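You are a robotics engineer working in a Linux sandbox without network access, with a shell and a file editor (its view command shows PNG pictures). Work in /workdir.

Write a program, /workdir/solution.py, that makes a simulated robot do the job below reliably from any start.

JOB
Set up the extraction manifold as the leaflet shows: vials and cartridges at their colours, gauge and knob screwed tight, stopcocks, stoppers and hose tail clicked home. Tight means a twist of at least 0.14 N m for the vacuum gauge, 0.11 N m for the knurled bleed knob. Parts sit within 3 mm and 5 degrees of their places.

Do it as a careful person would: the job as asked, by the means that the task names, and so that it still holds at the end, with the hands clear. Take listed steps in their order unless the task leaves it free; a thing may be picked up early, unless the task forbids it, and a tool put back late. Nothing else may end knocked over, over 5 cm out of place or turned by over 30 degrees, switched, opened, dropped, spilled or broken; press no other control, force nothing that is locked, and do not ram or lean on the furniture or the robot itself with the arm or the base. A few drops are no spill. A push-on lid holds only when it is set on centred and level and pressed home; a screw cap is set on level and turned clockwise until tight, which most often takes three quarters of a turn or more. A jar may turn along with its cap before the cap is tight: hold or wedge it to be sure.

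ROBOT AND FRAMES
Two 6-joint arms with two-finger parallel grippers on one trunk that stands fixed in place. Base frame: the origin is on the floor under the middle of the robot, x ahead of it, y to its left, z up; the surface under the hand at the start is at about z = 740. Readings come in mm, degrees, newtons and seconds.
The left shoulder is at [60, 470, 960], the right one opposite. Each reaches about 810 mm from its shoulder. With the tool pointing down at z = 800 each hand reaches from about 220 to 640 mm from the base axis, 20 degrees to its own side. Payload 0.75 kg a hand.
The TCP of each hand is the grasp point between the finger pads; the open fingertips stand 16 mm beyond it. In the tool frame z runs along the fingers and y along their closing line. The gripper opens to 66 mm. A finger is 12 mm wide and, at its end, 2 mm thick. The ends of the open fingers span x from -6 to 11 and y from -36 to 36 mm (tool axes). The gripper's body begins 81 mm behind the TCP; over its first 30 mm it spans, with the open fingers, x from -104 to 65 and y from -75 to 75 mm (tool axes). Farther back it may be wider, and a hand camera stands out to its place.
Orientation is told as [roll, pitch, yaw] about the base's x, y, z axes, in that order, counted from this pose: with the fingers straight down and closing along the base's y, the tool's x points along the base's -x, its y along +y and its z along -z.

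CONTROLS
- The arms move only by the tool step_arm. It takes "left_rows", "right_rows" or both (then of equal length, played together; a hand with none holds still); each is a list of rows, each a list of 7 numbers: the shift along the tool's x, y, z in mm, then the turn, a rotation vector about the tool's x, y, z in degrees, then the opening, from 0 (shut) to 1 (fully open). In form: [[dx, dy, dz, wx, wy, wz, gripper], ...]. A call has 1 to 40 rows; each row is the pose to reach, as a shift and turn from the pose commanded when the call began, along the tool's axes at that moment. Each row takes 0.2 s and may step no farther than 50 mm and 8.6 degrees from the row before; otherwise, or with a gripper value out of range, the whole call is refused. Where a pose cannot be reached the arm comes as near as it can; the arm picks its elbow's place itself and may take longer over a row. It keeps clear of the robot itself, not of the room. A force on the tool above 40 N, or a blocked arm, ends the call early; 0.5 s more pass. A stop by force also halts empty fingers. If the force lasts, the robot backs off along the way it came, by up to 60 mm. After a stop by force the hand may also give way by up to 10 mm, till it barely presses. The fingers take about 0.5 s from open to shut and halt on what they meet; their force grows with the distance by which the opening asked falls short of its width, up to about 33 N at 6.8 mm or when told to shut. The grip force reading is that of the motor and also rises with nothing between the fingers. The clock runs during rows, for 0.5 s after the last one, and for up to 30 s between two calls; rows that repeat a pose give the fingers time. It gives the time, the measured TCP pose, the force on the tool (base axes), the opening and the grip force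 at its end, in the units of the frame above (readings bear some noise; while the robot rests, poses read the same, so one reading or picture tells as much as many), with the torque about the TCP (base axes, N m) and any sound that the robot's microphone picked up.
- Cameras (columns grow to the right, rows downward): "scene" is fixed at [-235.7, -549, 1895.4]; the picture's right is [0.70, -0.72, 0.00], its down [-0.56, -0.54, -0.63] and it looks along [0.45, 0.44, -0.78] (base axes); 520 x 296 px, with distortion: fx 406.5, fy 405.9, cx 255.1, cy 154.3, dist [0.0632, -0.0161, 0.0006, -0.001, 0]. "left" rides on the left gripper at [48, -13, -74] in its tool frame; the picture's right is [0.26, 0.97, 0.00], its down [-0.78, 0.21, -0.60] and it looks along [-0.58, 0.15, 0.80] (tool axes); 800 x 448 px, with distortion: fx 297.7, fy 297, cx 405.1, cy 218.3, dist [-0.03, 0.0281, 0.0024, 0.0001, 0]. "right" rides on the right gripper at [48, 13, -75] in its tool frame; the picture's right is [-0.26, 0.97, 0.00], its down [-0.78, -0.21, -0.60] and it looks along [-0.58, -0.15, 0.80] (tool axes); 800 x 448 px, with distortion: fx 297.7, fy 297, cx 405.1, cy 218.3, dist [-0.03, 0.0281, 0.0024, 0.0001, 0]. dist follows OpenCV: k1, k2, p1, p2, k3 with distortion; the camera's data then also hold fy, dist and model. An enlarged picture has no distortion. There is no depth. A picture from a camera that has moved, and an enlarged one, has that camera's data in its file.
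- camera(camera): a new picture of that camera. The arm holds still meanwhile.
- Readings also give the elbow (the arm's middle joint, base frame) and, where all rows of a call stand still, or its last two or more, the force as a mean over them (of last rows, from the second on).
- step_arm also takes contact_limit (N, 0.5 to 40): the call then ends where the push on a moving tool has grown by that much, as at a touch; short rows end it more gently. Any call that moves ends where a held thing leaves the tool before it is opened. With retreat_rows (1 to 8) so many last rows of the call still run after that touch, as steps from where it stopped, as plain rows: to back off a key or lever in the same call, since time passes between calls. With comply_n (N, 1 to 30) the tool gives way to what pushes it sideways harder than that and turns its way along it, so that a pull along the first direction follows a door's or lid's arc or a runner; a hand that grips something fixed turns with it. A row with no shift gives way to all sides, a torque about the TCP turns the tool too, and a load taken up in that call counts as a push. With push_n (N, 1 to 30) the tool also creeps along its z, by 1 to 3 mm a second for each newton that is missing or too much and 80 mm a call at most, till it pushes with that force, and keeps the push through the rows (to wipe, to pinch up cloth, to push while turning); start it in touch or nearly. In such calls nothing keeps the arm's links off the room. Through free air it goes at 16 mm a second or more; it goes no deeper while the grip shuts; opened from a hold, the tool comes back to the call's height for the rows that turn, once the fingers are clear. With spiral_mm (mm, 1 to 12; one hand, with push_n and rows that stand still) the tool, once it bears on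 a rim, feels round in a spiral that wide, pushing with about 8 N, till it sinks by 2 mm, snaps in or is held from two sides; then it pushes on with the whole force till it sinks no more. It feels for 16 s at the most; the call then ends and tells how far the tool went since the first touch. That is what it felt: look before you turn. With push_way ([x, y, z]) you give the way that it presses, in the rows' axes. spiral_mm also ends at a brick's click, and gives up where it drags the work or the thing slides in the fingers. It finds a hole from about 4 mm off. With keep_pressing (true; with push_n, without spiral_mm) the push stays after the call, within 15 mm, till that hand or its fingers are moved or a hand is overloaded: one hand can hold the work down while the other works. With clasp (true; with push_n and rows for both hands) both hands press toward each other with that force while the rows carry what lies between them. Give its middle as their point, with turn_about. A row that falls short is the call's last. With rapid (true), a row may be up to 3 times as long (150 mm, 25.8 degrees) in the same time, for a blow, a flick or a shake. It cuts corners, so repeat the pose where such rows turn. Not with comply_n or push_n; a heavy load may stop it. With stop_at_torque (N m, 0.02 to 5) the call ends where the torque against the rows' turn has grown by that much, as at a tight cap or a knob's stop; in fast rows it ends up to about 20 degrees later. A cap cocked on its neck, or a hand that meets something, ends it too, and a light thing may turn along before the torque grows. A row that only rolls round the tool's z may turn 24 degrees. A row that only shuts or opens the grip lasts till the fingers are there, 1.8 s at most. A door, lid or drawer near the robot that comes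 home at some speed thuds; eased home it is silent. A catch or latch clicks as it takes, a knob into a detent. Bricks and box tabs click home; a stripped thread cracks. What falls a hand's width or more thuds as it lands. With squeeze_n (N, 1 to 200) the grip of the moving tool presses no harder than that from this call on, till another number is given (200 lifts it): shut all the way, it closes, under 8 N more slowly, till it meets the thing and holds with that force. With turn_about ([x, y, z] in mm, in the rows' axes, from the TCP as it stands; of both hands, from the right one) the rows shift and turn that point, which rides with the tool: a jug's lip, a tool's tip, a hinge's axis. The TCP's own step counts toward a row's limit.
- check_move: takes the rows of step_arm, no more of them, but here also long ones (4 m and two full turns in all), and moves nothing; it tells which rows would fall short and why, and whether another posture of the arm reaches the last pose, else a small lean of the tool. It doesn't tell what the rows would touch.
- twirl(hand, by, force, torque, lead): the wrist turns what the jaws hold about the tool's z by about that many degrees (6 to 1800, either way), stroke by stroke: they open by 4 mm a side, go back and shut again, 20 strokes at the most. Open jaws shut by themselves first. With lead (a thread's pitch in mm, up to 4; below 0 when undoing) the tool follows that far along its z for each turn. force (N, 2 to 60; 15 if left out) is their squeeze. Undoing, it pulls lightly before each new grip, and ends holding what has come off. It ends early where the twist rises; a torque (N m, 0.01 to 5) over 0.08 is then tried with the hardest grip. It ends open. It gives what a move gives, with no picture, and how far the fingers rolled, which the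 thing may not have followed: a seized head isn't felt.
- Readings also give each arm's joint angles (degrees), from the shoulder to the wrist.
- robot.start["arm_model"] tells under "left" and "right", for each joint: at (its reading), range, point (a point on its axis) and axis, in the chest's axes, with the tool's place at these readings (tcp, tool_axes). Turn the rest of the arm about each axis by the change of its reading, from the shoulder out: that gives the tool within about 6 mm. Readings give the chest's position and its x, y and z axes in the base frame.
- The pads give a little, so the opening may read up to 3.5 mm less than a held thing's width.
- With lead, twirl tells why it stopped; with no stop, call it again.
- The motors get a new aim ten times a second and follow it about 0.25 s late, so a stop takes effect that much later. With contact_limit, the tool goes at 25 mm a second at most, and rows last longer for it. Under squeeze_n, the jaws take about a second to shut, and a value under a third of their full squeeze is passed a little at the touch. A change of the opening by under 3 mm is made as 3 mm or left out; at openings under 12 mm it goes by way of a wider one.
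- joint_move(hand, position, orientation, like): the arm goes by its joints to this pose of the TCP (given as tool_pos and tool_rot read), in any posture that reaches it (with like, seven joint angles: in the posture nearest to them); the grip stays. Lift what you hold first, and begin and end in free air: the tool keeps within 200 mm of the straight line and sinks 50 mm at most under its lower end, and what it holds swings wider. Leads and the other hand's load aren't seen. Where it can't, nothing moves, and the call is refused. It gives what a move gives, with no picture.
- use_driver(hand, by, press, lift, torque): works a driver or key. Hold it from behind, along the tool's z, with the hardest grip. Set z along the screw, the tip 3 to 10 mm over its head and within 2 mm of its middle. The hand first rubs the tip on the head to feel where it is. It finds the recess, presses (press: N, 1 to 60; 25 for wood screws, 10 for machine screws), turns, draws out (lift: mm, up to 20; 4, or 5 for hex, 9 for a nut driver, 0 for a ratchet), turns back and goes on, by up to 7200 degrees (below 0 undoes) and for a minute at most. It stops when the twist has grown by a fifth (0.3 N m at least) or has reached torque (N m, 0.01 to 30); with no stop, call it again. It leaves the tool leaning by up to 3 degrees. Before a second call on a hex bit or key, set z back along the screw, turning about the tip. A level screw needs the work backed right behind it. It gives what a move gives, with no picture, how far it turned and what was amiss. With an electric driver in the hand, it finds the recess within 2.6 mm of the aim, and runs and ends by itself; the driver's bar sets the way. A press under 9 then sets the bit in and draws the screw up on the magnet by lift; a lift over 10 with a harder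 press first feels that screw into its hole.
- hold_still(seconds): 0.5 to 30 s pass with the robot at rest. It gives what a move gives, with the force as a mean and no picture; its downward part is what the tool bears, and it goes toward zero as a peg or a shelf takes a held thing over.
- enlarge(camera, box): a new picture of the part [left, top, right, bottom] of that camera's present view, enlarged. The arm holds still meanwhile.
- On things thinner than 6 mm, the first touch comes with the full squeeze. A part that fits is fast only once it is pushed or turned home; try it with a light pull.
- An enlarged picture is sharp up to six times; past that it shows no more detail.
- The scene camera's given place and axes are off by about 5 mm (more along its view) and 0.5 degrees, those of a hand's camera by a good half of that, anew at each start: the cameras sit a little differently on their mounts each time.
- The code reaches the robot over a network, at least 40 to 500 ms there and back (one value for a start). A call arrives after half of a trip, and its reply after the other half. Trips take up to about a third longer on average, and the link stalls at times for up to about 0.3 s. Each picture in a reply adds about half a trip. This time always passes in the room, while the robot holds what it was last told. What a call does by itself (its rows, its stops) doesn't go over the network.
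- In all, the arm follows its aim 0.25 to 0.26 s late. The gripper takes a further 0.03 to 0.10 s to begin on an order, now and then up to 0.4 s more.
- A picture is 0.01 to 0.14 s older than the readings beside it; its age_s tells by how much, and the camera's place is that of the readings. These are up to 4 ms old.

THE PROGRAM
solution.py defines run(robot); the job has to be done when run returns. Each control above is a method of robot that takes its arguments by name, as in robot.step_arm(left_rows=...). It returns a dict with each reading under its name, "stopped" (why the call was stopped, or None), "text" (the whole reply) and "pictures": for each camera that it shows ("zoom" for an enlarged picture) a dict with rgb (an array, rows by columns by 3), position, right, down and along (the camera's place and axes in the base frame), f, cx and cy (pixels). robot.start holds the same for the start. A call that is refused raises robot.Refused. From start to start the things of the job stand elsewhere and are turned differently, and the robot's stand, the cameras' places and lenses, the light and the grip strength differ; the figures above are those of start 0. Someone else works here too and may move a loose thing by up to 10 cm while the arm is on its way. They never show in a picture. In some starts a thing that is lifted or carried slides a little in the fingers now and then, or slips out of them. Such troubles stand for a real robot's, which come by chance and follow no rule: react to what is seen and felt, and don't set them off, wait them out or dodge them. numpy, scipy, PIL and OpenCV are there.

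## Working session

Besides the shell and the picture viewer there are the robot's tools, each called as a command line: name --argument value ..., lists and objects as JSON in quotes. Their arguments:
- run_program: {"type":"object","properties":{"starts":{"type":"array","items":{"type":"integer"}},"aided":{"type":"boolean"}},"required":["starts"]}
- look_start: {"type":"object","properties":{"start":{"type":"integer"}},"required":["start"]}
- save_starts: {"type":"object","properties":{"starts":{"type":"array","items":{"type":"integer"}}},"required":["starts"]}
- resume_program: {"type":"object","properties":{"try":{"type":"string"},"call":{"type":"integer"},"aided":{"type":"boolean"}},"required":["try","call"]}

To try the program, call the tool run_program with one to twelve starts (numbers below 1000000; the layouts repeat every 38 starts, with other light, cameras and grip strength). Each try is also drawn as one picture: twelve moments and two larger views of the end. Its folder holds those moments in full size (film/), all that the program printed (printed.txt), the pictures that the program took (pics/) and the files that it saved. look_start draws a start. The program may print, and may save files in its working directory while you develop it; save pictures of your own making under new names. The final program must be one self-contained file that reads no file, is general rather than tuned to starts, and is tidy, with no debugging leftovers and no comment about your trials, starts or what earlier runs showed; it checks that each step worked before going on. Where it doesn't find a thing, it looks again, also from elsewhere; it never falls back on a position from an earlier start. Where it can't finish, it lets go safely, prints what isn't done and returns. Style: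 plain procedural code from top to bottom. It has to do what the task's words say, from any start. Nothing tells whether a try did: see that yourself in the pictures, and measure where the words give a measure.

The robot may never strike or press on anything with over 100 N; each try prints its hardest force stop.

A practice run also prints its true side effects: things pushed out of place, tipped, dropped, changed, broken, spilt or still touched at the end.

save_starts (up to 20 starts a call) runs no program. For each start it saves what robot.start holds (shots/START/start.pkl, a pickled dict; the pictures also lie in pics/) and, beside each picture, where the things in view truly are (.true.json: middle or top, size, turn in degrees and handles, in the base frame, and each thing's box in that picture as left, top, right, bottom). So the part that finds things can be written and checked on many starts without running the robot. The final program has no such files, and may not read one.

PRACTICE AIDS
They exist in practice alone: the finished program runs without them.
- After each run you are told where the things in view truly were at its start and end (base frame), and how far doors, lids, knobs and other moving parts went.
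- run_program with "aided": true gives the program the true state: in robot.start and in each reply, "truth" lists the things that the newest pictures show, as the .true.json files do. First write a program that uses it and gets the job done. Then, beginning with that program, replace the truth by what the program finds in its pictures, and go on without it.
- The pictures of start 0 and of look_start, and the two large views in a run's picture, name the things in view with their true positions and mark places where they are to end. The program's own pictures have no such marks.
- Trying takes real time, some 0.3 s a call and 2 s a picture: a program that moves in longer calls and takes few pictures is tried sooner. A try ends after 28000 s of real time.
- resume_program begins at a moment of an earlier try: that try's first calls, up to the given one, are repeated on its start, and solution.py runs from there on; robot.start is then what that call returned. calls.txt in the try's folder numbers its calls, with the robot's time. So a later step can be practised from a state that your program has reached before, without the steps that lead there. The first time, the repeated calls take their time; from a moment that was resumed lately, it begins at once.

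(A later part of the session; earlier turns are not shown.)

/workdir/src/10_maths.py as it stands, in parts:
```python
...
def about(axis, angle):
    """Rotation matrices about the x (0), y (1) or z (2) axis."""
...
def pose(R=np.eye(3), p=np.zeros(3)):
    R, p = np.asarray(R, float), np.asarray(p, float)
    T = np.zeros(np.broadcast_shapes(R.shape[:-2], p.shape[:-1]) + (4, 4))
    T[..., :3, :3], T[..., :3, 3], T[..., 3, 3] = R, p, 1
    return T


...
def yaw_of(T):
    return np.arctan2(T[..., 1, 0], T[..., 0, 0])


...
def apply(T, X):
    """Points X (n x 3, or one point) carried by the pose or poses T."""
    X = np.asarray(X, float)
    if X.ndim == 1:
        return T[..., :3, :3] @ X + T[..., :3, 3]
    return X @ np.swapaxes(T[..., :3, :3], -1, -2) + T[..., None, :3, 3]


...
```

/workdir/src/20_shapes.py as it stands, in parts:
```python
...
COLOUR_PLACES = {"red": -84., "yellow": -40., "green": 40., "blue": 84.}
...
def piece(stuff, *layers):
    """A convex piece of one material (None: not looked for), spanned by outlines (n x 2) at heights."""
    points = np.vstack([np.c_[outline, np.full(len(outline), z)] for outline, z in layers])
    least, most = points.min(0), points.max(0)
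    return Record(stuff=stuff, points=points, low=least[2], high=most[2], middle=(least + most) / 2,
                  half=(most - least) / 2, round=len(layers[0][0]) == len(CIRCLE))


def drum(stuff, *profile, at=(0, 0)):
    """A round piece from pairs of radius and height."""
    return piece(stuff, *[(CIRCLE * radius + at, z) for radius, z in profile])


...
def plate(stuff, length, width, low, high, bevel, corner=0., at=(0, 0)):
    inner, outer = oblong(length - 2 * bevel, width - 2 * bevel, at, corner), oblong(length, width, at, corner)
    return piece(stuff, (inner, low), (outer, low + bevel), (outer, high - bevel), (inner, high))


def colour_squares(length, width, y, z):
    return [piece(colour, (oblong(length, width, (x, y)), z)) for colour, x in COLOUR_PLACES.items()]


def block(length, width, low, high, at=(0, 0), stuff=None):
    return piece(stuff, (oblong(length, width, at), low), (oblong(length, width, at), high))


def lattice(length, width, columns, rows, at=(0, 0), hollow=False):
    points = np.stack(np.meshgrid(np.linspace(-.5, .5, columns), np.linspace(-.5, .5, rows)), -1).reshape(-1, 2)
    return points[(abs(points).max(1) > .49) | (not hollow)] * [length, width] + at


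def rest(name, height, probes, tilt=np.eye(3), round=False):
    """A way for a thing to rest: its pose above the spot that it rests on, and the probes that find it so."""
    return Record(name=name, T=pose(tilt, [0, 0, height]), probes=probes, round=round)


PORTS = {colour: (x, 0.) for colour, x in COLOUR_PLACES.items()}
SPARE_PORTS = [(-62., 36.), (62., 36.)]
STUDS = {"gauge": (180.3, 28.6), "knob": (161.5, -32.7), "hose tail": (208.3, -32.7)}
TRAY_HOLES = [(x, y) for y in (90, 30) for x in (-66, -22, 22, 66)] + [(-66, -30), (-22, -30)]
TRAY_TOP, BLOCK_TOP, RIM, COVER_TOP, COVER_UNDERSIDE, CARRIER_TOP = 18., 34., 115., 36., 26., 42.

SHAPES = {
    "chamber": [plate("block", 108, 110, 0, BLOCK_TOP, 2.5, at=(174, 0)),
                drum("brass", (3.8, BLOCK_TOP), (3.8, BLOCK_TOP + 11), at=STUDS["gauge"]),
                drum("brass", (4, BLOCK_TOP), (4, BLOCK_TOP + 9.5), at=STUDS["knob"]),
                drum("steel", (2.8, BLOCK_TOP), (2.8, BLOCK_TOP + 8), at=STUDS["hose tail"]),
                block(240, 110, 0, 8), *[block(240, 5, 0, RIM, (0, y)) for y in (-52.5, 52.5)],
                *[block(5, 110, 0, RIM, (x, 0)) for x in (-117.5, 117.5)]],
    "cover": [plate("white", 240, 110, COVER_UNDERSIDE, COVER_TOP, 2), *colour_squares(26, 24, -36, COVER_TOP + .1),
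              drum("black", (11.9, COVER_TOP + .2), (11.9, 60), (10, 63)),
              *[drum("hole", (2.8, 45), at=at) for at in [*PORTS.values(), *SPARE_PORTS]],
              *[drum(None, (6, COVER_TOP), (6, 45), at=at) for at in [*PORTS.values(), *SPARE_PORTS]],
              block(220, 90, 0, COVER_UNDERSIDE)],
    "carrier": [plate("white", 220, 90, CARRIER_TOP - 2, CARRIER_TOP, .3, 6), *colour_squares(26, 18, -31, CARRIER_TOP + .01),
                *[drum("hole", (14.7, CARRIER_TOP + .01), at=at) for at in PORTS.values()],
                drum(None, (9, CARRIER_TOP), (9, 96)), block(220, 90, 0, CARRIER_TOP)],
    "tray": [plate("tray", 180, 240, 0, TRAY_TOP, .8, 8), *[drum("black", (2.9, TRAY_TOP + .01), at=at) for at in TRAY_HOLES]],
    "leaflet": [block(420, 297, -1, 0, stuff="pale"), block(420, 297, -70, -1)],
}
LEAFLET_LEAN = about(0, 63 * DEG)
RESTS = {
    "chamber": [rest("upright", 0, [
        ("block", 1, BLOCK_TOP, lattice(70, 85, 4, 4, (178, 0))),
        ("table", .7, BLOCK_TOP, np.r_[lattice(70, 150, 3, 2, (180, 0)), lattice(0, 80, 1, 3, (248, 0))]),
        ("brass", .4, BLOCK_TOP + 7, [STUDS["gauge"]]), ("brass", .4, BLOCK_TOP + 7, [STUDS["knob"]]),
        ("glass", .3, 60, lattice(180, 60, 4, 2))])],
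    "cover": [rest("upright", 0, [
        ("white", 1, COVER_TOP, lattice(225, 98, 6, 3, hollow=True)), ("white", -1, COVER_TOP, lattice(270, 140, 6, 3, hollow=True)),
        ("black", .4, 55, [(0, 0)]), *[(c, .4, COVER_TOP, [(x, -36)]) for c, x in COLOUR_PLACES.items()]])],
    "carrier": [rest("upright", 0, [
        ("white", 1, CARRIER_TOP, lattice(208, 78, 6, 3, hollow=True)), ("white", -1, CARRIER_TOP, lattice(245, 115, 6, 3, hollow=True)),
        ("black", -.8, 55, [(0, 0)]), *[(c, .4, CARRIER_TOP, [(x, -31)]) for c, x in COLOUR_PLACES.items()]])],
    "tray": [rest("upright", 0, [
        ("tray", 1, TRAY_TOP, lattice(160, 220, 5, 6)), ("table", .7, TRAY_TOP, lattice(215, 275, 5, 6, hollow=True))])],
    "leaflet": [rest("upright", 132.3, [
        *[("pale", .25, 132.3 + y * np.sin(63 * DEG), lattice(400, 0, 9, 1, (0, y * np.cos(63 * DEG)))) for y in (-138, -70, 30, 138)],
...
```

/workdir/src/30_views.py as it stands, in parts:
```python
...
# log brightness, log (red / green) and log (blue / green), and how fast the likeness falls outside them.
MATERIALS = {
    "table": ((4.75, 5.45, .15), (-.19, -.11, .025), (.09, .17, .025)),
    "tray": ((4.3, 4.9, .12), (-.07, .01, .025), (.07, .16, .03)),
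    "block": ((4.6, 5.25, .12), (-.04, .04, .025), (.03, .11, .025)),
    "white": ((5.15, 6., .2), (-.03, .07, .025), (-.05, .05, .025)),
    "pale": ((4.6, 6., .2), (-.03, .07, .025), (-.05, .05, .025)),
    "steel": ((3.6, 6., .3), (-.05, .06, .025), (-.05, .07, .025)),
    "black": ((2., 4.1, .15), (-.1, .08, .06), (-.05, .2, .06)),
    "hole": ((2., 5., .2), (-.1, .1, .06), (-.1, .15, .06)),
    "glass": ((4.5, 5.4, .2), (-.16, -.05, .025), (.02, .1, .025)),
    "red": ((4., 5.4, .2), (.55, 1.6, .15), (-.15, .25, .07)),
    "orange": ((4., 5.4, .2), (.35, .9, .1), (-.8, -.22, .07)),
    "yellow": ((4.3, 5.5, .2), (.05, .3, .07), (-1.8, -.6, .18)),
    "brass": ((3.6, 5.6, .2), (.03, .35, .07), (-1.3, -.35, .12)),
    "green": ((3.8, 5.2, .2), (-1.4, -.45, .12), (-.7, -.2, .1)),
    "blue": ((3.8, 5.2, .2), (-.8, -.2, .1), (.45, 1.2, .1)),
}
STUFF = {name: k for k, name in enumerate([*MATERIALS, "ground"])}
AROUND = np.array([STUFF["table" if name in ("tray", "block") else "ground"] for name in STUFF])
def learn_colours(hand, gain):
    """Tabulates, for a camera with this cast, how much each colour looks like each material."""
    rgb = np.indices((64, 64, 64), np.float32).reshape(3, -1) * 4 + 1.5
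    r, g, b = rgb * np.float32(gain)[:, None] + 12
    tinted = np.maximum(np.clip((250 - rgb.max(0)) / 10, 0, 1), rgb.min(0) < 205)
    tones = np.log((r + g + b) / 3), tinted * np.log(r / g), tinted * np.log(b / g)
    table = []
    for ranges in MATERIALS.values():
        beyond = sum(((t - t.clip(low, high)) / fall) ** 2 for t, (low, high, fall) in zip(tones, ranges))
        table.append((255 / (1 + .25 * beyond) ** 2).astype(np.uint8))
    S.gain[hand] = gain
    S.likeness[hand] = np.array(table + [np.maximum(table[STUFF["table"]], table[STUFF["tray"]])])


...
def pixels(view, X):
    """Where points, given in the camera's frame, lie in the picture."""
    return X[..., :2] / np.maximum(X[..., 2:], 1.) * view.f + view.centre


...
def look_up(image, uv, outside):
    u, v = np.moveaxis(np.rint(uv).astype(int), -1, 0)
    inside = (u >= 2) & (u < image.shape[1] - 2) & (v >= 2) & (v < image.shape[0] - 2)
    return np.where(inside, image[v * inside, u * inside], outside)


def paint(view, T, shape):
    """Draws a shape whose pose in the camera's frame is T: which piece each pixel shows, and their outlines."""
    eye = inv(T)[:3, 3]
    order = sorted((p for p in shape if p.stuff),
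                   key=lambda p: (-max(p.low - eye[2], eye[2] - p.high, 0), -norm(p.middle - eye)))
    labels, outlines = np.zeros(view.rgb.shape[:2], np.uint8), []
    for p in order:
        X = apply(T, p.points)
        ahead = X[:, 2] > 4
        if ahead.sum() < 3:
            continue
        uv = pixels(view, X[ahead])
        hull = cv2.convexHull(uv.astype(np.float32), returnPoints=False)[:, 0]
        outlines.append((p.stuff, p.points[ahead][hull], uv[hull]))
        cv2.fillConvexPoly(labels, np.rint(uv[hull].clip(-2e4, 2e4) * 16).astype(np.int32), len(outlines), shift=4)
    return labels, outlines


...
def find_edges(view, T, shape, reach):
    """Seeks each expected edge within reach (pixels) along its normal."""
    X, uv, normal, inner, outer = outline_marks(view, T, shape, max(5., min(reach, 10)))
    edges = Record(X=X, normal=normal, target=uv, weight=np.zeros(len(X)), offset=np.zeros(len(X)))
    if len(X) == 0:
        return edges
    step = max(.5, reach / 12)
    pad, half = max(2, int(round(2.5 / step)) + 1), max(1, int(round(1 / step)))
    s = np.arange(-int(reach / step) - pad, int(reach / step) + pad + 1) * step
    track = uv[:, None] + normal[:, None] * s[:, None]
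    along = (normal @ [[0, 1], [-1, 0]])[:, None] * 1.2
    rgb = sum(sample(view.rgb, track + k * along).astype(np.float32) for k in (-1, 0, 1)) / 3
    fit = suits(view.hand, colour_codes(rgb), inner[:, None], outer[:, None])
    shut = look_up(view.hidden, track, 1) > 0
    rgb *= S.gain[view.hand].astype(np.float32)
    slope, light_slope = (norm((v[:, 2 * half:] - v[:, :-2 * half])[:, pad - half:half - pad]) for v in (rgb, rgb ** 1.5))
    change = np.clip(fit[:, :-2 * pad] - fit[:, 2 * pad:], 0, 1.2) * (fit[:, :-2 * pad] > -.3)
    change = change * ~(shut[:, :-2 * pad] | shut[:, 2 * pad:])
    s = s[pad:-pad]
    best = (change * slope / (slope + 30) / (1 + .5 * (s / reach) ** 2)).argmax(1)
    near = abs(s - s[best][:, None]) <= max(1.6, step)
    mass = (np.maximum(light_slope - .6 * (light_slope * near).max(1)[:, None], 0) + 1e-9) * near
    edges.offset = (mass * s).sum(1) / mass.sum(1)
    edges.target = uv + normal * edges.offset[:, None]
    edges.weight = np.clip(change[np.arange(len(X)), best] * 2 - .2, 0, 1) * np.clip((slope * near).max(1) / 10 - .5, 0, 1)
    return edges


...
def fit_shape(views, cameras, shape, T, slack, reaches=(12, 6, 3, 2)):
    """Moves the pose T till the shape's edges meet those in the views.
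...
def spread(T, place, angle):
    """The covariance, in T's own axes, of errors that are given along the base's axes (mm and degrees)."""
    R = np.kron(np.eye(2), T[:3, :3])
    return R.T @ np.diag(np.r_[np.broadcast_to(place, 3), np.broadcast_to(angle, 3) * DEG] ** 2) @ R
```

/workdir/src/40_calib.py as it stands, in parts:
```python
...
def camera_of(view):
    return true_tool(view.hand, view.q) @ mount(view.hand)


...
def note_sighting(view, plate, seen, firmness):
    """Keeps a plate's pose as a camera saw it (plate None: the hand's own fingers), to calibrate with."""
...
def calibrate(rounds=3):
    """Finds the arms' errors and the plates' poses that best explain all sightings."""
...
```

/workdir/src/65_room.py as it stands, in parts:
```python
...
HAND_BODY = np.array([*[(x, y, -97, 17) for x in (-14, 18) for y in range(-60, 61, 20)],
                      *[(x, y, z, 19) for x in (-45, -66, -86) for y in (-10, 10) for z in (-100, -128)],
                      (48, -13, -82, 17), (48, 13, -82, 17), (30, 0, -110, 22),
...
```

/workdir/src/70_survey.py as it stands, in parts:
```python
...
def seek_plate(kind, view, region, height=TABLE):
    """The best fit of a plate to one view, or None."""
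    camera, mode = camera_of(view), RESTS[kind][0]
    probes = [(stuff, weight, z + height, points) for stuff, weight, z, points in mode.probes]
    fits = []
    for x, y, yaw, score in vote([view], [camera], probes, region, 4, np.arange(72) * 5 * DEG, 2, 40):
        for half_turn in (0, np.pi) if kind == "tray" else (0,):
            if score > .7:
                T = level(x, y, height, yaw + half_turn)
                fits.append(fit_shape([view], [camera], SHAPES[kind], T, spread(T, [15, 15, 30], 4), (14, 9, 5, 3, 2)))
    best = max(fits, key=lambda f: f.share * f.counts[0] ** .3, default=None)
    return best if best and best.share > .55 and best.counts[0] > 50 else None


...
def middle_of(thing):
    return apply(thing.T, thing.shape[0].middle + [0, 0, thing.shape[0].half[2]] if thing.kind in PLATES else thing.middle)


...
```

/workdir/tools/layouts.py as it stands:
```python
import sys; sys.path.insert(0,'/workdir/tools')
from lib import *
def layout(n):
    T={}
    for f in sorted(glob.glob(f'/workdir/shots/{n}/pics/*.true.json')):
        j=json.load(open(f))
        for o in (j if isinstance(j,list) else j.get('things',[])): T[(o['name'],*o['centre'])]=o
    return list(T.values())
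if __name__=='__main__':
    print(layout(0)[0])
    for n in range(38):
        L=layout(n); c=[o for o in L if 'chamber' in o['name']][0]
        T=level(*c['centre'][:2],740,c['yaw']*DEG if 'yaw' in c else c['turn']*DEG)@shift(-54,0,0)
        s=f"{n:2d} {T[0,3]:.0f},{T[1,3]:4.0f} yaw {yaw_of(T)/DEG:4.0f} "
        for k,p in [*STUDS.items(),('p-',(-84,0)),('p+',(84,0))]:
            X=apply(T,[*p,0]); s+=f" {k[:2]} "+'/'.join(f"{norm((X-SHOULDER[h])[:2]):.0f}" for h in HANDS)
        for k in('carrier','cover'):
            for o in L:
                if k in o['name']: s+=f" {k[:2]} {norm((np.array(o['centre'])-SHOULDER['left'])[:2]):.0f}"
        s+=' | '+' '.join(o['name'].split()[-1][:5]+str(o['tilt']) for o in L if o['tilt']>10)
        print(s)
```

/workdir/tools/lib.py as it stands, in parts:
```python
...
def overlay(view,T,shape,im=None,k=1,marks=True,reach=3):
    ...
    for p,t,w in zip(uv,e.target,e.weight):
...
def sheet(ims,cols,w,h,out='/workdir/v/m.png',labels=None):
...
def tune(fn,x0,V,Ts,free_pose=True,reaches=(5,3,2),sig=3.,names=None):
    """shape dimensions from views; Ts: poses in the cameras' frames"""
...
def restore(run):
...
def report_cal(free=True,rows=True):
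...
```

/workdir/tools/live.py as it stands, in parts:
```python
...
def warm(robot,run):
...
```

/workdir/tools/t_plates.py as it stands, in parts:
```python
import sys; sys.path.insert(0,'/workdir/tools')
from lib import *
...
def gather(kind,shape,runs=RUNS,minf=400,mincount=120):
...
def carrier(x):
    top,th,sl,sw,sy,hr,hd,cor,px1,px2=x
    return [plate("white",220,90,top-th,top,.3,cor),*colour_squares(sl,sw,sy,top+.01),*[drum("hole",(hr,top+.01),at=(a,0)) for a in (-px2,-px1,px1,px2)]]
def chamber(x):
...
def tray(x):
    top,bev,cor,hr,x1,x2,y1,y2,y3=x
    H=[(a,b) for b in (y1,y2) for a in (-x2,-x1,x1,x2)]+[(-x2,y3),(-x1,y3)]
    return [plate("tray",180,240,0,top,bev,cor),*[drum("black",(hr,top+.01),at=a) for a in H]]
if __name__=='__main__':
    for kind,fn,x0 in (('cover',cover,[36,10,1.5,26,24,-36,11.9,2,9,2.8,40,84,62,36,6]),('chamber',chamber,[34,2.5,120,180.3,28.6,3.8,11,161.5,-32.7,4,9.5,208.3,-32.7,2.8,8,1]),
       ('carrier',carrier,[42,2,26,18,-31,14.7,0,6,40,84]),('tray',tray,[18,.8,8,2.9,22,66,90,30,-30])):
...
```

```bash
cd /workdir
python - <<'E'
p='src/20_shapes.py'; s=open(p).read()
i=s.index('def rest(name')
s=s[:i]+'''PORTS = {colour: (x, 0.) for colour, x in COLOUR_PLACES.items()}
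SPARE_PORTS = [(-62., 36.), (62., 36.)]
STUDS = {"gauge": (180.2, 28.7), "knob": (161.8, -32.4), "hose tail": (208.5, -32.4)}
TRAY_HOLES = [(x, y) for y in (90, 30) for x in (-66, -22, 22, 66)] + [(-66, -30), (-22, -30)]
TRAY_PEGS = [(50, -75), (-66, -88), (-16, -88)]
TRAY_TOP, BLOCK_TOP, RIM, COVER_TOP, COVER_UNDERSIDE, PORT_TOP, CARRIER_TOP = 18., 40., 115., 38., 26., 48., 42.


def spigot(stuff, length):
    return drum(stuff, (1.4, 0), (2.2, .9), (2.2, length))


def cartridge(colour):
    return [drum(colour, (10.7, 44), (10.7, 70)), drum("pale", (10.5, 10), (10.5, 28)), spigot("pale", 10),
            drum("clear", (10.5, 28), (10.5, 44)), drum("clear", (10.5, 70), (10.5, 83)), drum("clear", (13.5, 83), (13.5, 85))]


def vial(colour):
    return [drum(colour, (14.2, 44), (14.2, 78)), drum("clear", (14, 0), (14, 44)), drum("clear", (14, 78), (14, 92))]


SHAPES = {
    "chamber": [plate("block", 108, 110, 0, BLOCK_TOP, 2, at=(174, 0)),
                *[drum("brass", (3.9, BLOCK_TOP), (3.9, BLOCK_TOP + 9.8), (2.8, BLOCK_TOP + 11), at=STUDS[k]) for k in ("gauge", "knob")],
                drum("clear", (2.9, BLOCK_TOP), (2.9, BLOCK_TOP + 8), (2, BLOCK_TOP + 9), at=STUDS["hose tail"]),
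                block(240, 110, 0, 8), *[block(240, 5, 0, RIM, (0, y)) for y in (-52.5, 52.5)],
                *[block(5, 110, 0, RIM, (x, 0)) for x in (-117.5, 117.5)]],
    "cover": [plate("white", 240, 110, COVER_UNDERSIDE, COVER_TOP, 1.8), *colour_squares(26, 24, -36, COVER_TOP + .1),
              drum("black", (11.9, COVER_TOP + .2), (11.9, 61.5), (9.5, 64)),
              *[drum("hole", (2.6, PORT_TOP - 1.3), at=at) for at in [*PORTS.values(), *SPARE_PORTS]],
              *[drum(None, (6, COVER_TOP), (6, PORT_TOP), at=at) for at in [*PORTS.values(), *SPARE_PORTS]],
              block(220, 90, 0, COVER_UNDERSIDE)],
    "carrier": [plate("white", 220, 90, CARRIER_TOP - 2, CARRIER_TOP, .3, 6), *colour_squares(26, 18, -31, CARRIER_TOP + .01),
                *[drum("hole", (14.7, CARRIER_TOP + .01), at=at) for at in PORTS.values()],
                drum(None, (9, CARRIER_TOP), (9, 96)), block(220, 90, 0, CARRIER_TOP)],
    "tray": [plate("tray", 180, 240, 0, TRAY_TOP, .8, 8), *[drum("black", (2.9, TRAY_TOP + .01), at=at) for at in TRAY_HOLES],
             *[drum(None, (3, TRAY_TOP), (3, TRAY_TOP + 10), at=at) for at in TRAY_PEGS]],
    "leaflet": [block(420, 297, -1, 0, stuff="pale"), block(420, 297, -70, -1)],
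    "stopcock": [drum("pale", (5.75, 8), (5.75, 37.5), (5.3, 38)), spigot("pale", 8),
                 block(5, 5, 15, 21, (0, -8.2), "orange"), block(4.4, 3.4, 9, 27, (0, -12.4), "orange")],
    "stopper": [drum("black", (6.5, 8), (6.5, 24.5), (5, 26)), spigot("black", 8)],
    "hose tail": [drum("clear", (7.2, 0), (8, .8), (8, 13.2), (7.2, 14)),
                  *[drum("clear", (5.2, z), (3.8, z + 6)) for z in (20, 26, 32)], drum("clear", (3.8, 14), (3.8, 20))],
    "knob": [drum("brass", (12.8, 11), (12.8, 22.5), (11.5, 24)), drum("brass", (8, 0), (8, 11))],
    "gauge": [drum("black", (22, 16), (22, 36), (21, 37)), drum("pale", (19.8, 37.01)), drum("brass", (7.6, 0), (7.6, 16))],
    **{colour + " cartridge": cartridge(colour) for colour in COLOUR_PLACES},
    **{colour + " vial": vial(colour) for colour in COLOUR_PLACES},
}
LEAFLET_LEAN = about(0, 63 * DEG)
# What the large things look like from above: groups of material, weight, height and points.
PATTERNS = {
    "chamber": [("block", 1, BLOCK_TOP, lattice(70, 85, 4, 4, (178, 0))),
                ("table", .7, BLOCK_TOP, np.r_[lattice(70, 150, 3, 2, (180, 0)), lattice(0, 80, 1, 3, (248, 0))]),
                ("brass", .4, BLOCK_TOP + 7, [STUDS["gauge"]]), ("brass", .4, BLOCK_TOP + 7, [STUDS["knob"]]),
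                ("glass", .3, 60, lattice(180, 60, 4, 2))],
    "cover": [("white", 1, COVER_TOP, lattice(225, 98, 6, 3, hollow=True)),
              ("white", -1, COVER_TOP, lattice(270, 140, 6, 3, hollow=True)), ("black", .4, 55, [(0, 0)]),
              *[(colour, .4, COVER_TOP, [(x, -36)]) for colour, x in COLOUR_PLACES.items()]],
    "carrier": [("white", 1, CARRIER_TOP, lattice(208, 78, 6, 3, hollow=True)),
                ("white", -1, CARRIER_TOP, lattice(245, 115, 6, 3, hollow=True)), ("black", -.8, 55, [(0, 0)]),
                *[(colour, .4, CARRIER_TOP, [(x, -31)]) for colour, x in COLOUR_PLACES.items()]],
    "tray": [("tray", 1, TRAY_TOP, lattice(160, 220, 5, 6)), ("table", .7, TRAY_TOP, lattice(215, 275, 5, 6, hollow=True))],
    "leaflet": [*[("pale", .25, 132.3 + y * np.sin(63 * DEG), lattice(400, 0, 9, 1, (0, y * np.cos(63 * DEG))))
                  for y in (-138, -70, 30, 138)],
                ("table", .5, 0, lattice(400, 0, 9, 1, (0, -82))), ("pale", -.4, 30, lattice(450, 0, 2, 1, (0, -52)))],
}
'''
s=s.replace('''    return Record(stuff=stuff, points=points, low=least[2], high=most[2], middle=(least + most) / 2,''','''    return Record(stuff=stuff, points=points, low=least[2], high=most[2], least=least, most=most, middle=(least + most) / 2,''')
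open(p,'w').write(s)

p='src/30_views.py'; s=open(p).read()
old=s[s.index('MATERIALS = {'):s.index('STUFF = ')]
new='''MATERIALS = {
    "table": [((4.75, 5.45, .15), (-.21, -.135, .025), (.11, .17, .025))],
    "tray": [((4.45, 4.8, .1), (-.1, -.04, .025), (.06, .12, .025)), ((3.7, 4.45, .12), (-.125, -.06, .02), (.02, .13, .02))],
    "block": [((4.8, 5.25, .12), (-.09, -.02, .025), (.03, .09, .025)), ((4.05, 4.8, .1), (-.13, -.07, .02), (.05, .13, .02))],
    "white": [((5.15, 6., .2), (-.05, .07, .025), (-.05, .05, .025))],
    "pale": [((4.6, 6., .2), (-.05, .07, .025), (-.06, .04, .025))],
    "clear": [((2., 6., .3), (-.05, .2, .025), (-.2, .04, .025))],
    "black": [((2., 4.1, .15), (-.1, .08, .06), (-.05, .2, .06))],
    "hole": [((2., 5., .2), (-.1, .1, .06), (-.1, .15, .06))],
    "glass": [((4.5, 5.4, .2), (-.16, -.05, .025), (.02, .1, .025))],
    "red": [((4., 5.4, .2), (.55, 1.6, .15), (-.15, .25, .07))],
    "orange": [((4., 5.4, .2), (.35, .9, .1), (-.8, -.22, .07))],
    "yellow": [((4.3, 5.5, .2), (.05, .3, .07), (-1.8, -.6, .18))],
    "brass": [((3.3, 5.6, .2), (.03, .35, .07), (-1.3, -.35, .12))],
    "green": [((3.8, 5.2, .2), (-1.4, -.45, .12), (-.7, -.2, .1))],
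    "blue": [((3.8, 5.2, .2), (-.8, -.2, .1), (.45, 1.2, .1))],
}
'''
s=s.replace(old,new)
s=s.replace('''    for ranges in MATERIALS.values():
        beyond = sum(((t - t.clip(low, high)) / fall) ** 2 for t, (low, high, fall) in zip(tones, ranges))
''','''    for looks in MATERIALS.values():
        beyond = np.min([sum(((t - t.clip(low, high)) / fall) ** 2 for t, (low, high, fall) in zip(tones, ranges))
                         for ranges in looks], 0)
''')
old=s[s.index('def paint('):s.index('    labels, outlines = np.zeros(view.rgb')]
new='''def back_to_front(pieces, eye):
    least, most = np.array([p.least for p in pieces]), np.array([p.most for p in pieces])
    beyond = least[:, None] >= most - .005
    before = (beyond & (eye > most)).any(2) | (beyond.transpose(1, 0, 2) & (eye < least)).any(2)
    before &= ~before.T
    left, order = list(range(len(pieces))), []
    while left:
        order.append(pieces[left.pop(int(before[left][:, left].sum(1).argmin()))])
    return order


def paint(view, T, shape):
    """Draws a shape whose pose in the camera's frame is T: which piece each pixel shows, and their outlines."""
    order = back_to_front([p for p in shape if p.stuff], inv(T)[:3, 3])
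'''
s=s.replace(old,new)
s=s.replace('''    change = change * ~(shut[:, :-2 * pad] | shut[:, 2 * pad:])
''','''    farther = np.maximum.accumulate(np.pad(slope, ((0, 0), (0, pad + half)))[:, ::-1], 1)[:, ::-1][:, pad + half:]
    change = np.where((inner == STUFF["clear"])[:, None] & (outer == STUFF["ground"])[:, None], 1 / (1 + (farther / 12) ** 2), change)
    change = change * ~(shut[:, :-2 * pad] | shut[:, 2 * pad:])
''')
open(p,'w').write(s)
p='src/70_survey.py'; s=open(p).read()
s=s.replace('''    camera, mode = camera_of(view), RESTS[kind][0]
    probes = [(stuff, weight, z + height, points) for stuff, weight, z, points in mode.probes]''','''    camera = camera_of(view)
    probes = [(stuff, weight, z + height, points) for stuff, weight, z, points in PATTERNS[kind]]''')
open(p,'w').write(s)
p='src/65_room.py'; s=open(p).read()
s=s.replace("for x in (-45, -66, -86) for y in (-10, 10) for z in (-100, -128)]","for x in (-45, -68, -91) for y in (-10, 10) for z in (-100, -130)]")
open(p,'w').write(s)
p='tools/t_plates.py'; s=open(p).read()
s=s.replace('''plate("white",220,90,top-th,top,.3,cor)''','''plate("white",220,90,top-max(th,.7),top,.3,cor)''').replace('''plate("tray",180,240,0,top,bev,cor)''','''plate("tray",180,240,0,top,max(bev,.05),cor)''')
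s=s.replace('[34,2.5,120,180.3,28.6,3.8,11,161.5,-32.7,4,9.5,208.3,-32.7,2.8,8,1]','[40,2,120,180.2,28.7,3.9,11,161.8,-32.4,3.9,11,208.5,-32.4,2.9,9,1.2]').replace('"steel"','"clear"')
open(p,'w').write(s)
E
python tools/t_plates.py chamber carrier tray;  python - <<'E'
import cv2,numpy as np
cv2.imwrite('/workdir/v/m.png',np.vstack([cv2.imread('/workdir/v/t_carrier.png'),cv2.imread('/workdir/v/t_chamber.png')[400:]]))
E
```

```text
chamber 33
tuned [ 42.14   2.36 119.98 180.14  28.42   3.85  11.46 161.96 -32.39   3.89  11.41 208.59 -32.3    2.95  10.32   1.7 ] +- [0.06 0.04 0.02 0.02 0.02 0.01 0.1  0.03 0.02 0.01 0.1  0.03 0.03 0.02 0.11 0.11] res 0.25 5835
carrier 26
tuned [ 42.19   0.89  26.09  17.98 -30.97  14.24   0.     5.97  39.79  83.39] +- [0.36 0.06 0.02 0.01 0.01 0.01 1.5  0.09 0.02 0.02] res 0.15 8965
tray 52
tuned [ 13.67   0.8    8.08   3.13  21.86  65.82  89.58  29.76 -30.19] +- [0.08 1.5  0.04 0.01 0.02 0.01 0.02 0.02 0.03] res 0.08 10499
```

View /workdir/v/m.png

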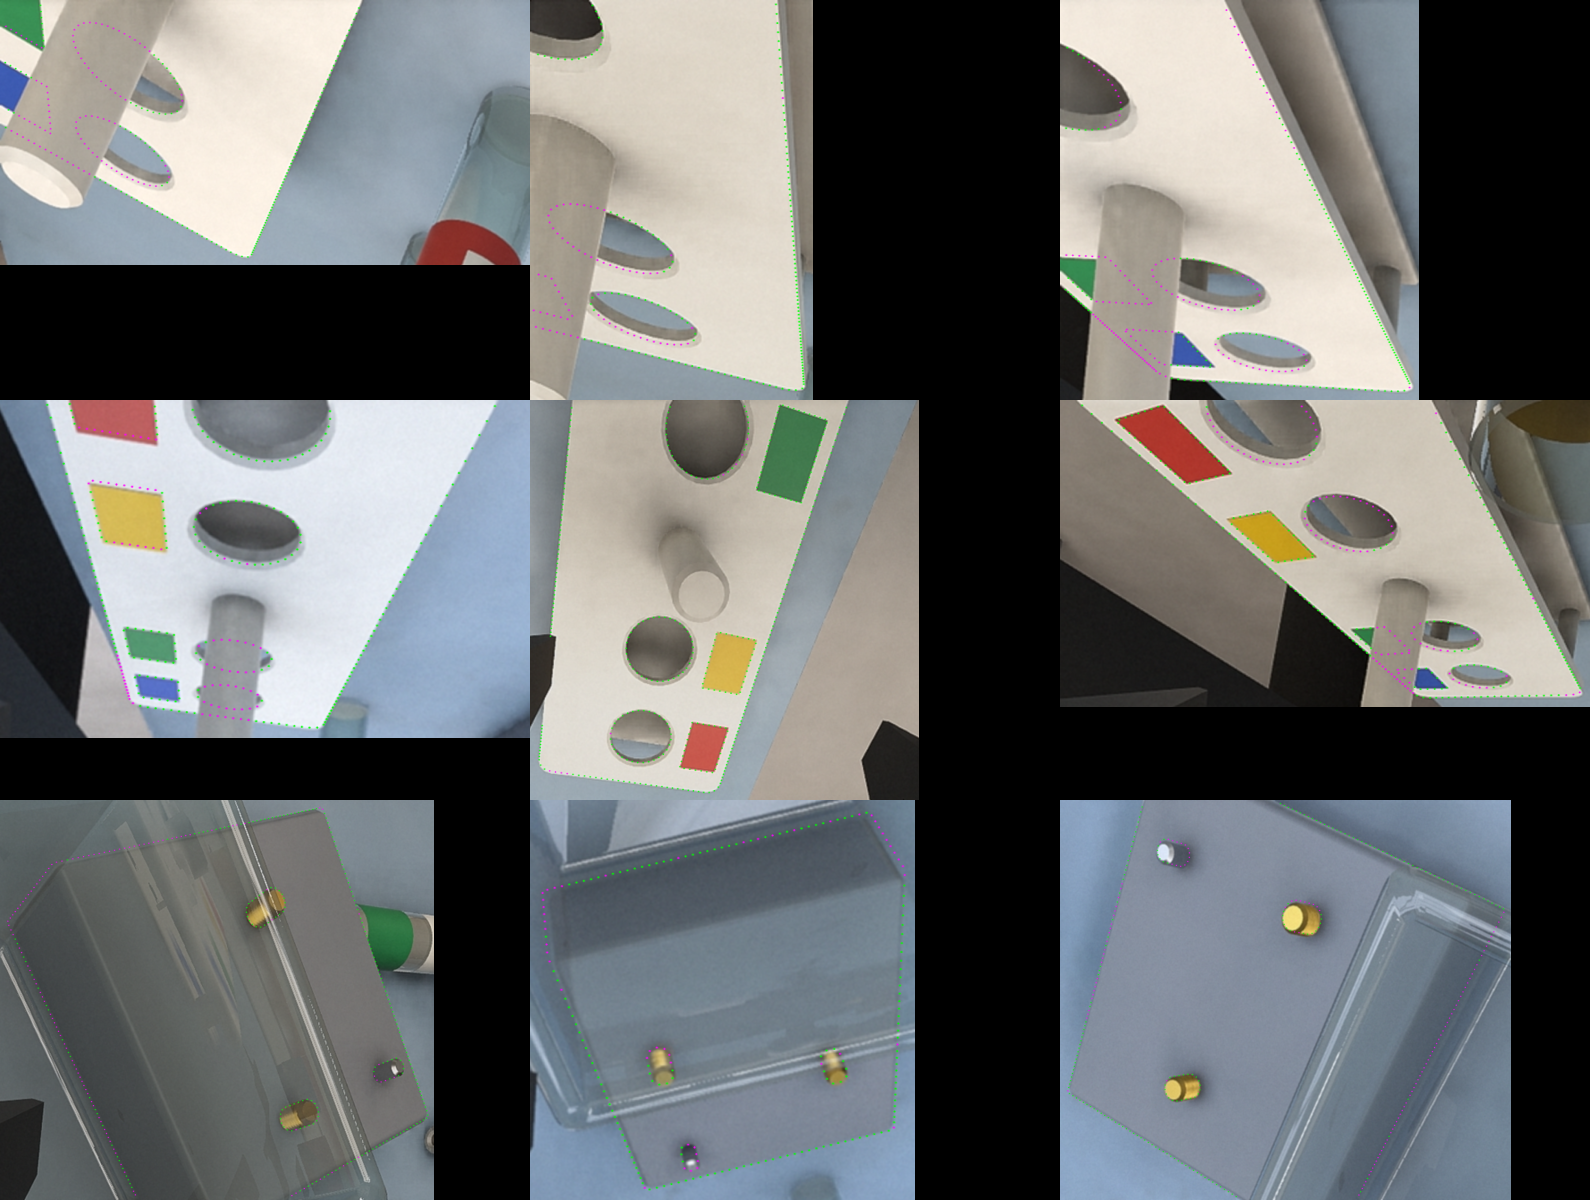

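```bash
cd /workdir; python - <<'E'
p='src/20_shapes.py'; s=open(p).read()
s=s.replace("18., 40., 115., 38., 26., 48., 42.","18., 42., 115., 38., 26., 48., 42.")
s=s.replace('{"gauge": (180.2, 28.7), "knob": (161.8, -32.4), "hose tail": (208.5, -32.4)}','{"gauge": (180.1, 28.4), "knob": (162., -32.4), "hose tail": (208.6, -32.3)}')
s=s.replace('''plate("block", 108, 110, 0, BLOCK_TOP, 2, at''','''plate("block", 108, 110, 0, BLOCK_TOP, 2.3, at''')
s=s.replace('''    "carrier": [plate("white", 220, 90, CARRIER_TOP - 2, CARRIER_TOP, .3, 6), *colour_squares(26, 18, -31, CARRIER_TOP + .01),
                *[drum("hole", (14.7, CARRIER_TOP + .01), at=at) for at in PORTS.values()],
                drum(None, (9, CARRIER_TOP), (9, 96)), block(220, 90, 0, CARRIER_TOP)],
    "tray": [plate("tray", 180, 240, 0, TRAY_TOP, .8, 8), *[drum("black", (2.9, TRAY_TOP + .01), at=at) for at in TRAY_HOLES],''','''    "carrier": [plate("white", 220, 90, CARRIER_TOP - .8, CARRIER_TOP, .3, 6), *colour_squares(26, 18, -31, CARRIER_TOP + .01),
                drum("pale", (9, CARRIER_TOP + .02), (9, 94.5), (7.5, 96)), block(220, 90, 0, CARRIER_TOP)],
    "tray": [plate("tray", 180, 240, 4, TRAY_TOP, .1, 8), *[drum("black", (2.9, TRAY_TOP - 1.2), at=at) for at in TRAY_HOLES],
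             block(180, 240, 0, 4),''')
s=s.replace('''drum("hole", (2.6, PORT_TOP - 1.3), at=at)''','''drum("hole", (2.6, COVER_TOP + 8.7), at=at)''')
open(p,'w').write(s)
p='src/30_views.py'; s=open(p).read()
s=s.replace('''    before &= ~before.T
''','''    before = before & ~before.T | (most[:, 2] == least[:, 2])[:, None] & (np.arange(len(pieces)) == 0)
    before[0, 0] = False
''')
open(p,'w').write(s)
E
cat > /tmp/b.py <<'E'
import sys; sys.path.insert(0,'/workdir/tools')
from t_plates import *
def tray2(x):
    th,hd,hr=x
    return [plate("tray",180,240,18-th,18,.1,8),*[drum("black",(hr,18-hd),at=a) for a in TRAY_HOLES]]
def car2(x):
    top,pr,ch=x
    return [plate("white", 220, 90, top - .8, top, .3, 6), *colour_squares(26, 18, -31, top + .01),drum("pale", (pr, top + .02), (pr, 96-ch), (pr-ch, 96))]
V,Ts=gather('tray',tray2([14,1.2,2.9])); tune(tray2,[14,1.2,2.9],V,Ts)
V,Ts=gather('carrier',car2([42,9,1.5])); tune(car2,[42,9,1.5],V,Ts)
E
python /tmp/b.py
cat > tools/recal.py <<'E'
import sys; sys.path.insert(0,'/workdir/tools')
from lib import *
def recal(run,free=False,rows=False,upto=999):
    D,V=restore(run); fingers=[s for s in S.sightings if not s.plate]
    for it in range(2):
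        S.sightings=list(fingers)
        for v in V[:upto]:
            for p in S.things:
                C=camera_of(v); X=apply(inv(C),middle_of(p))
                if not 60<X[2]<450 or look_up(v.hidden,pixels(v,X[None]),1)[0]: continue
                f=fit_shape([v],[C],p.shape,p.T,spread(p.T,8,2),(10,5,3,2))
                if f.share>.65 and f.counts[0]>80: note_sighting(v,p,inv(C)@f.T,f.firmness); S.sightings[-1].n=v.n
        if free:
            for t in S.things: t.stay.slack=spread(t.T,[100,100,10],[.1,.1,50])
        calibrate(6)
        for t in S.things: t.T=t.stay.T
    report_cal(free,rows); return D,V
if __name__=='__main__':
    for r in sys.argv[1:]:
        D,V=recal(r,True)
        for o in D['truth']:
            for t in S.things:
                if t.kind in o['name']: print('  ',t.kind,apply(t.T,[54*(t.kind=='chamber'),0,0])[:2]-o['centre'][:2],round(yaw_of(t.T)/DEG-o['yaw'],1),end='')
        print()
E
python tools/recal.py 014_start0 014_start7 014_start30
```

```text
tuned [14.49  1.17  3.05] +- [0.08 0.02 0.01] res 0.06 10875
tuned [42.15  9.02  1.97] +- [0.07 0.01 0.09] res 0.06 7183
left [-0.04  0.29  0.54  1.87  0.54 -1.37 -0.03 -0.09  0.08 -1.07  0.25 -9.33 -0.04 -0.03 -0.05]
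right [ 0.1   0.06 -0.42  1.57 -0.48  1.19 -0.01 -0.05 -0.09 -0.28  1.25 -2.16 -0.42 -0.12 -0.09]
{'chamber': -5.2, 'cover': -3.1, 'carrier': -0.9, 'tray': 1.8}
misfit [ 2.39  6.68 29.13]
   chamber [-1.61  3.89] -0.1   carrier [-5.63  3.19] 0.9   cover [-4.5   6.38] 0.0
left [ 0.83  0.17  0.58 -0.26  0.75  2.98 -0.03 -0.09  0.19 -0.4   0.62  5.98 -0.01 -0.04 -0.09]
right [ 1.32  0.22 -0.14 -1.77 -1.65 -1.53 -0.01 -0.03  0.07 -0.39  0.63 -0.3   0.1  -0.12 -0.03]
{'chamber': -4.9, 'tray': 0.1, 'cover': -1.1, 'carrier': -0.0}
misfit [ 1.4   3.96 20.04]
   chamber [1.48 4.23] 1.3   carrier [-4.65  2.84] 0.5   cover [-4.32  7.06] 1.0
left [ 0.48  0.13  0.17 -1.96 -1.88 -2.43 -0.02 -0.03 -0.05 -2.71  0.28 -2.95  0.11 -0.08 -0.16]
right [ 0.45  0.1   0.23 -1.99 -1.37 -4.06  0.01 -0.07  0.01 -0.38  0.12 -0.85 -0.11  0.37  0.12]
{'chamber': -4.7, 'tray': -0.0, 'cover': -0.6, 'carrier': 0.1}
misfit [ 1.78  4.65 22.92]
   chamber [ 6.69 -2.68] -0.6   carrier [ 4.8  -2.54] -0.1   cover [ 5.52 -2.71] 0.4
```

```bash
cd /workdir; cat > /tmp/b.py <<'E'
import sys; sys.path.insert(0,'/workdir/tools')
from recal import *
import copy
for r in ('014_start0','014_start7','014_start30'):
    D,V=recal(r,True)
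    print([(s.n,s.plate.kind,round(s.misfit)) for s in S.sightings if s.misfit>6 and s.plate])
    ch=[s for s in S.sightings if s.plate and s.plate.kind=='chamber']; seen=[s.seen.copy() for s in ch]; st=ch[0].stay
    for sc in (1,.99,.98,.97,.96):
        for s,T in zip(ch,seen):
            c=np.array([174,0,42.]); X=apply(T,c)*sc; s.seen=pose(T[:3,:3],X-T[:3,:3]@c)
        calibrate(5); print(sc,'top',round(st.T[2,3]+42-740,1),'cost',round(sum(np.log(1+(s.misfit/3)**2) for s in S.sightings),1),end=' | ')
    print()
E
python /tmp/b.py | grep -v '^left\|^right'
```

```text
{'chamber': -5.2, 'cover': -3.1, 'carrier': -0.9, 'tray': 1.8}
misfit [ 2.39  6.68 29.13]
[(1, 'chamber', 10), (2, 'chamber', 29), (22, 'tray', 9), (44, 'chamber', 8), (55, 'chamber', 12), (56, 'chamber', 7), (58, 'chamber', 7), (59, 'chamber', 8), (61, 'chamber', 13)]
1 top 36.8 cost 50.4 | 0.99 top 38.2 cost 45.0 | 0.98 top 39.4 cost 48.1 | 0.97 top 41.0 cost 54.9 | 0.96 top 42.8 cost 61.5 | 
{'chamber': -4.9, 'tray': 0.1, 'cover': -1.1, 'carrier': -0.0}
misfit [ 1.4   3.96 20.04]
[(1, 'chamber', 8), (2, 'chamber', 20), (6, 'chamber', 13), (53, 'chamber', 9), (61, 'chamber', 6), (62, 'chamber', 12), (67, 'chamber', 7)]
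1 top 37.1 cost 31.1 | 0.99 top 39.1 cost 28.8 | 0.98 top 40.6 cost 32.9 | 0.97 top 41.8 cost 38.3 | 0.96 top 44.2 cost 44.9 | 
{'chamber': -4.7, 'tray': -0.0, 'cover': -0.6, 'carrier': 0.1}
misfit [ 1.78  4.65 22.92]
[(14, 'chamber', 8), (18, 'chamber', 8), (27, 'chamber', 8), (61, 'chamber', 21), (62, 'chamber', 17), (65, 'chamber', 14)]
1 top 37.3 cost 41.0 | 0.99 top 39.1 cost 37.9 | 0.98 top 40.5 cost 38.4 | 0.97 top 42.1 cost 43.3 | 0.96 top 44.0 cost 50.2 | 
```

```bash
cd /workdir; cat > /tmp/b.py <<'E'
import sys; sys.path.insert(0,'/workdir/tools')
from t_plates import *
def ch(x):
    top,bev,w,x1,gx,gy,gh,kx,ky,hx,hy,hh,gb,gl,gt=x; gr=3.85; c=1.4
    return [plate("block",x1-120,w,0,top,bev,at=((x1+120)/2,0)),
      drum("brass",(gr,top),(gr,top+gh-c),(gr-c,top+gh),at=(gx,gy)),drum("brass",(gr,top),(gr,top+gh-c),(gr-c,top+gh),at=(kx,ky)),drum("clear",(2.9,top),(2.9,top+hh-1),(1.9,top+hh),at=(hx,hy)),
      plate("clear",gl,110,0,gt,max(gb,.05),at=(120-gl/2,0))]
x0=[41.3,2.3,108.4,227,179.2,28,11,161.4,-31.9,207.3,-31.8,10,1,240,115]
V,Ts=gather('chamber',ch(x0)[:4],mincount=80); print(len(V))
x,Ts=tune(ch,x0,V,Ts,reaches=(6,4,3,2,2))
pick=np.argsort([-len(find_edges(v,T,ch(x),2).X) for v,T in zip(V,Ts)])[[0,3,6,9,12,15]]
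sheet([overlay(V[k],Ts[k],ch(x),k=1) for k in pick],2,800,448)
E
rm -f v/m.png; python /tmp/b.py
```

```text
38
tuned [ 43.33   2.62 109.77 228.19 180.21  28.49  11.1  162.11 -32.12 208.61 -32.02   9.84   3.11 239.04 120.93] +- [0.06 0.03 0.05 0.05 0.04 0.02 0.03 0.03 0.02 0.05 0.03 0.04 0.06 0.27 0.1 ] res 0.22 7344
```

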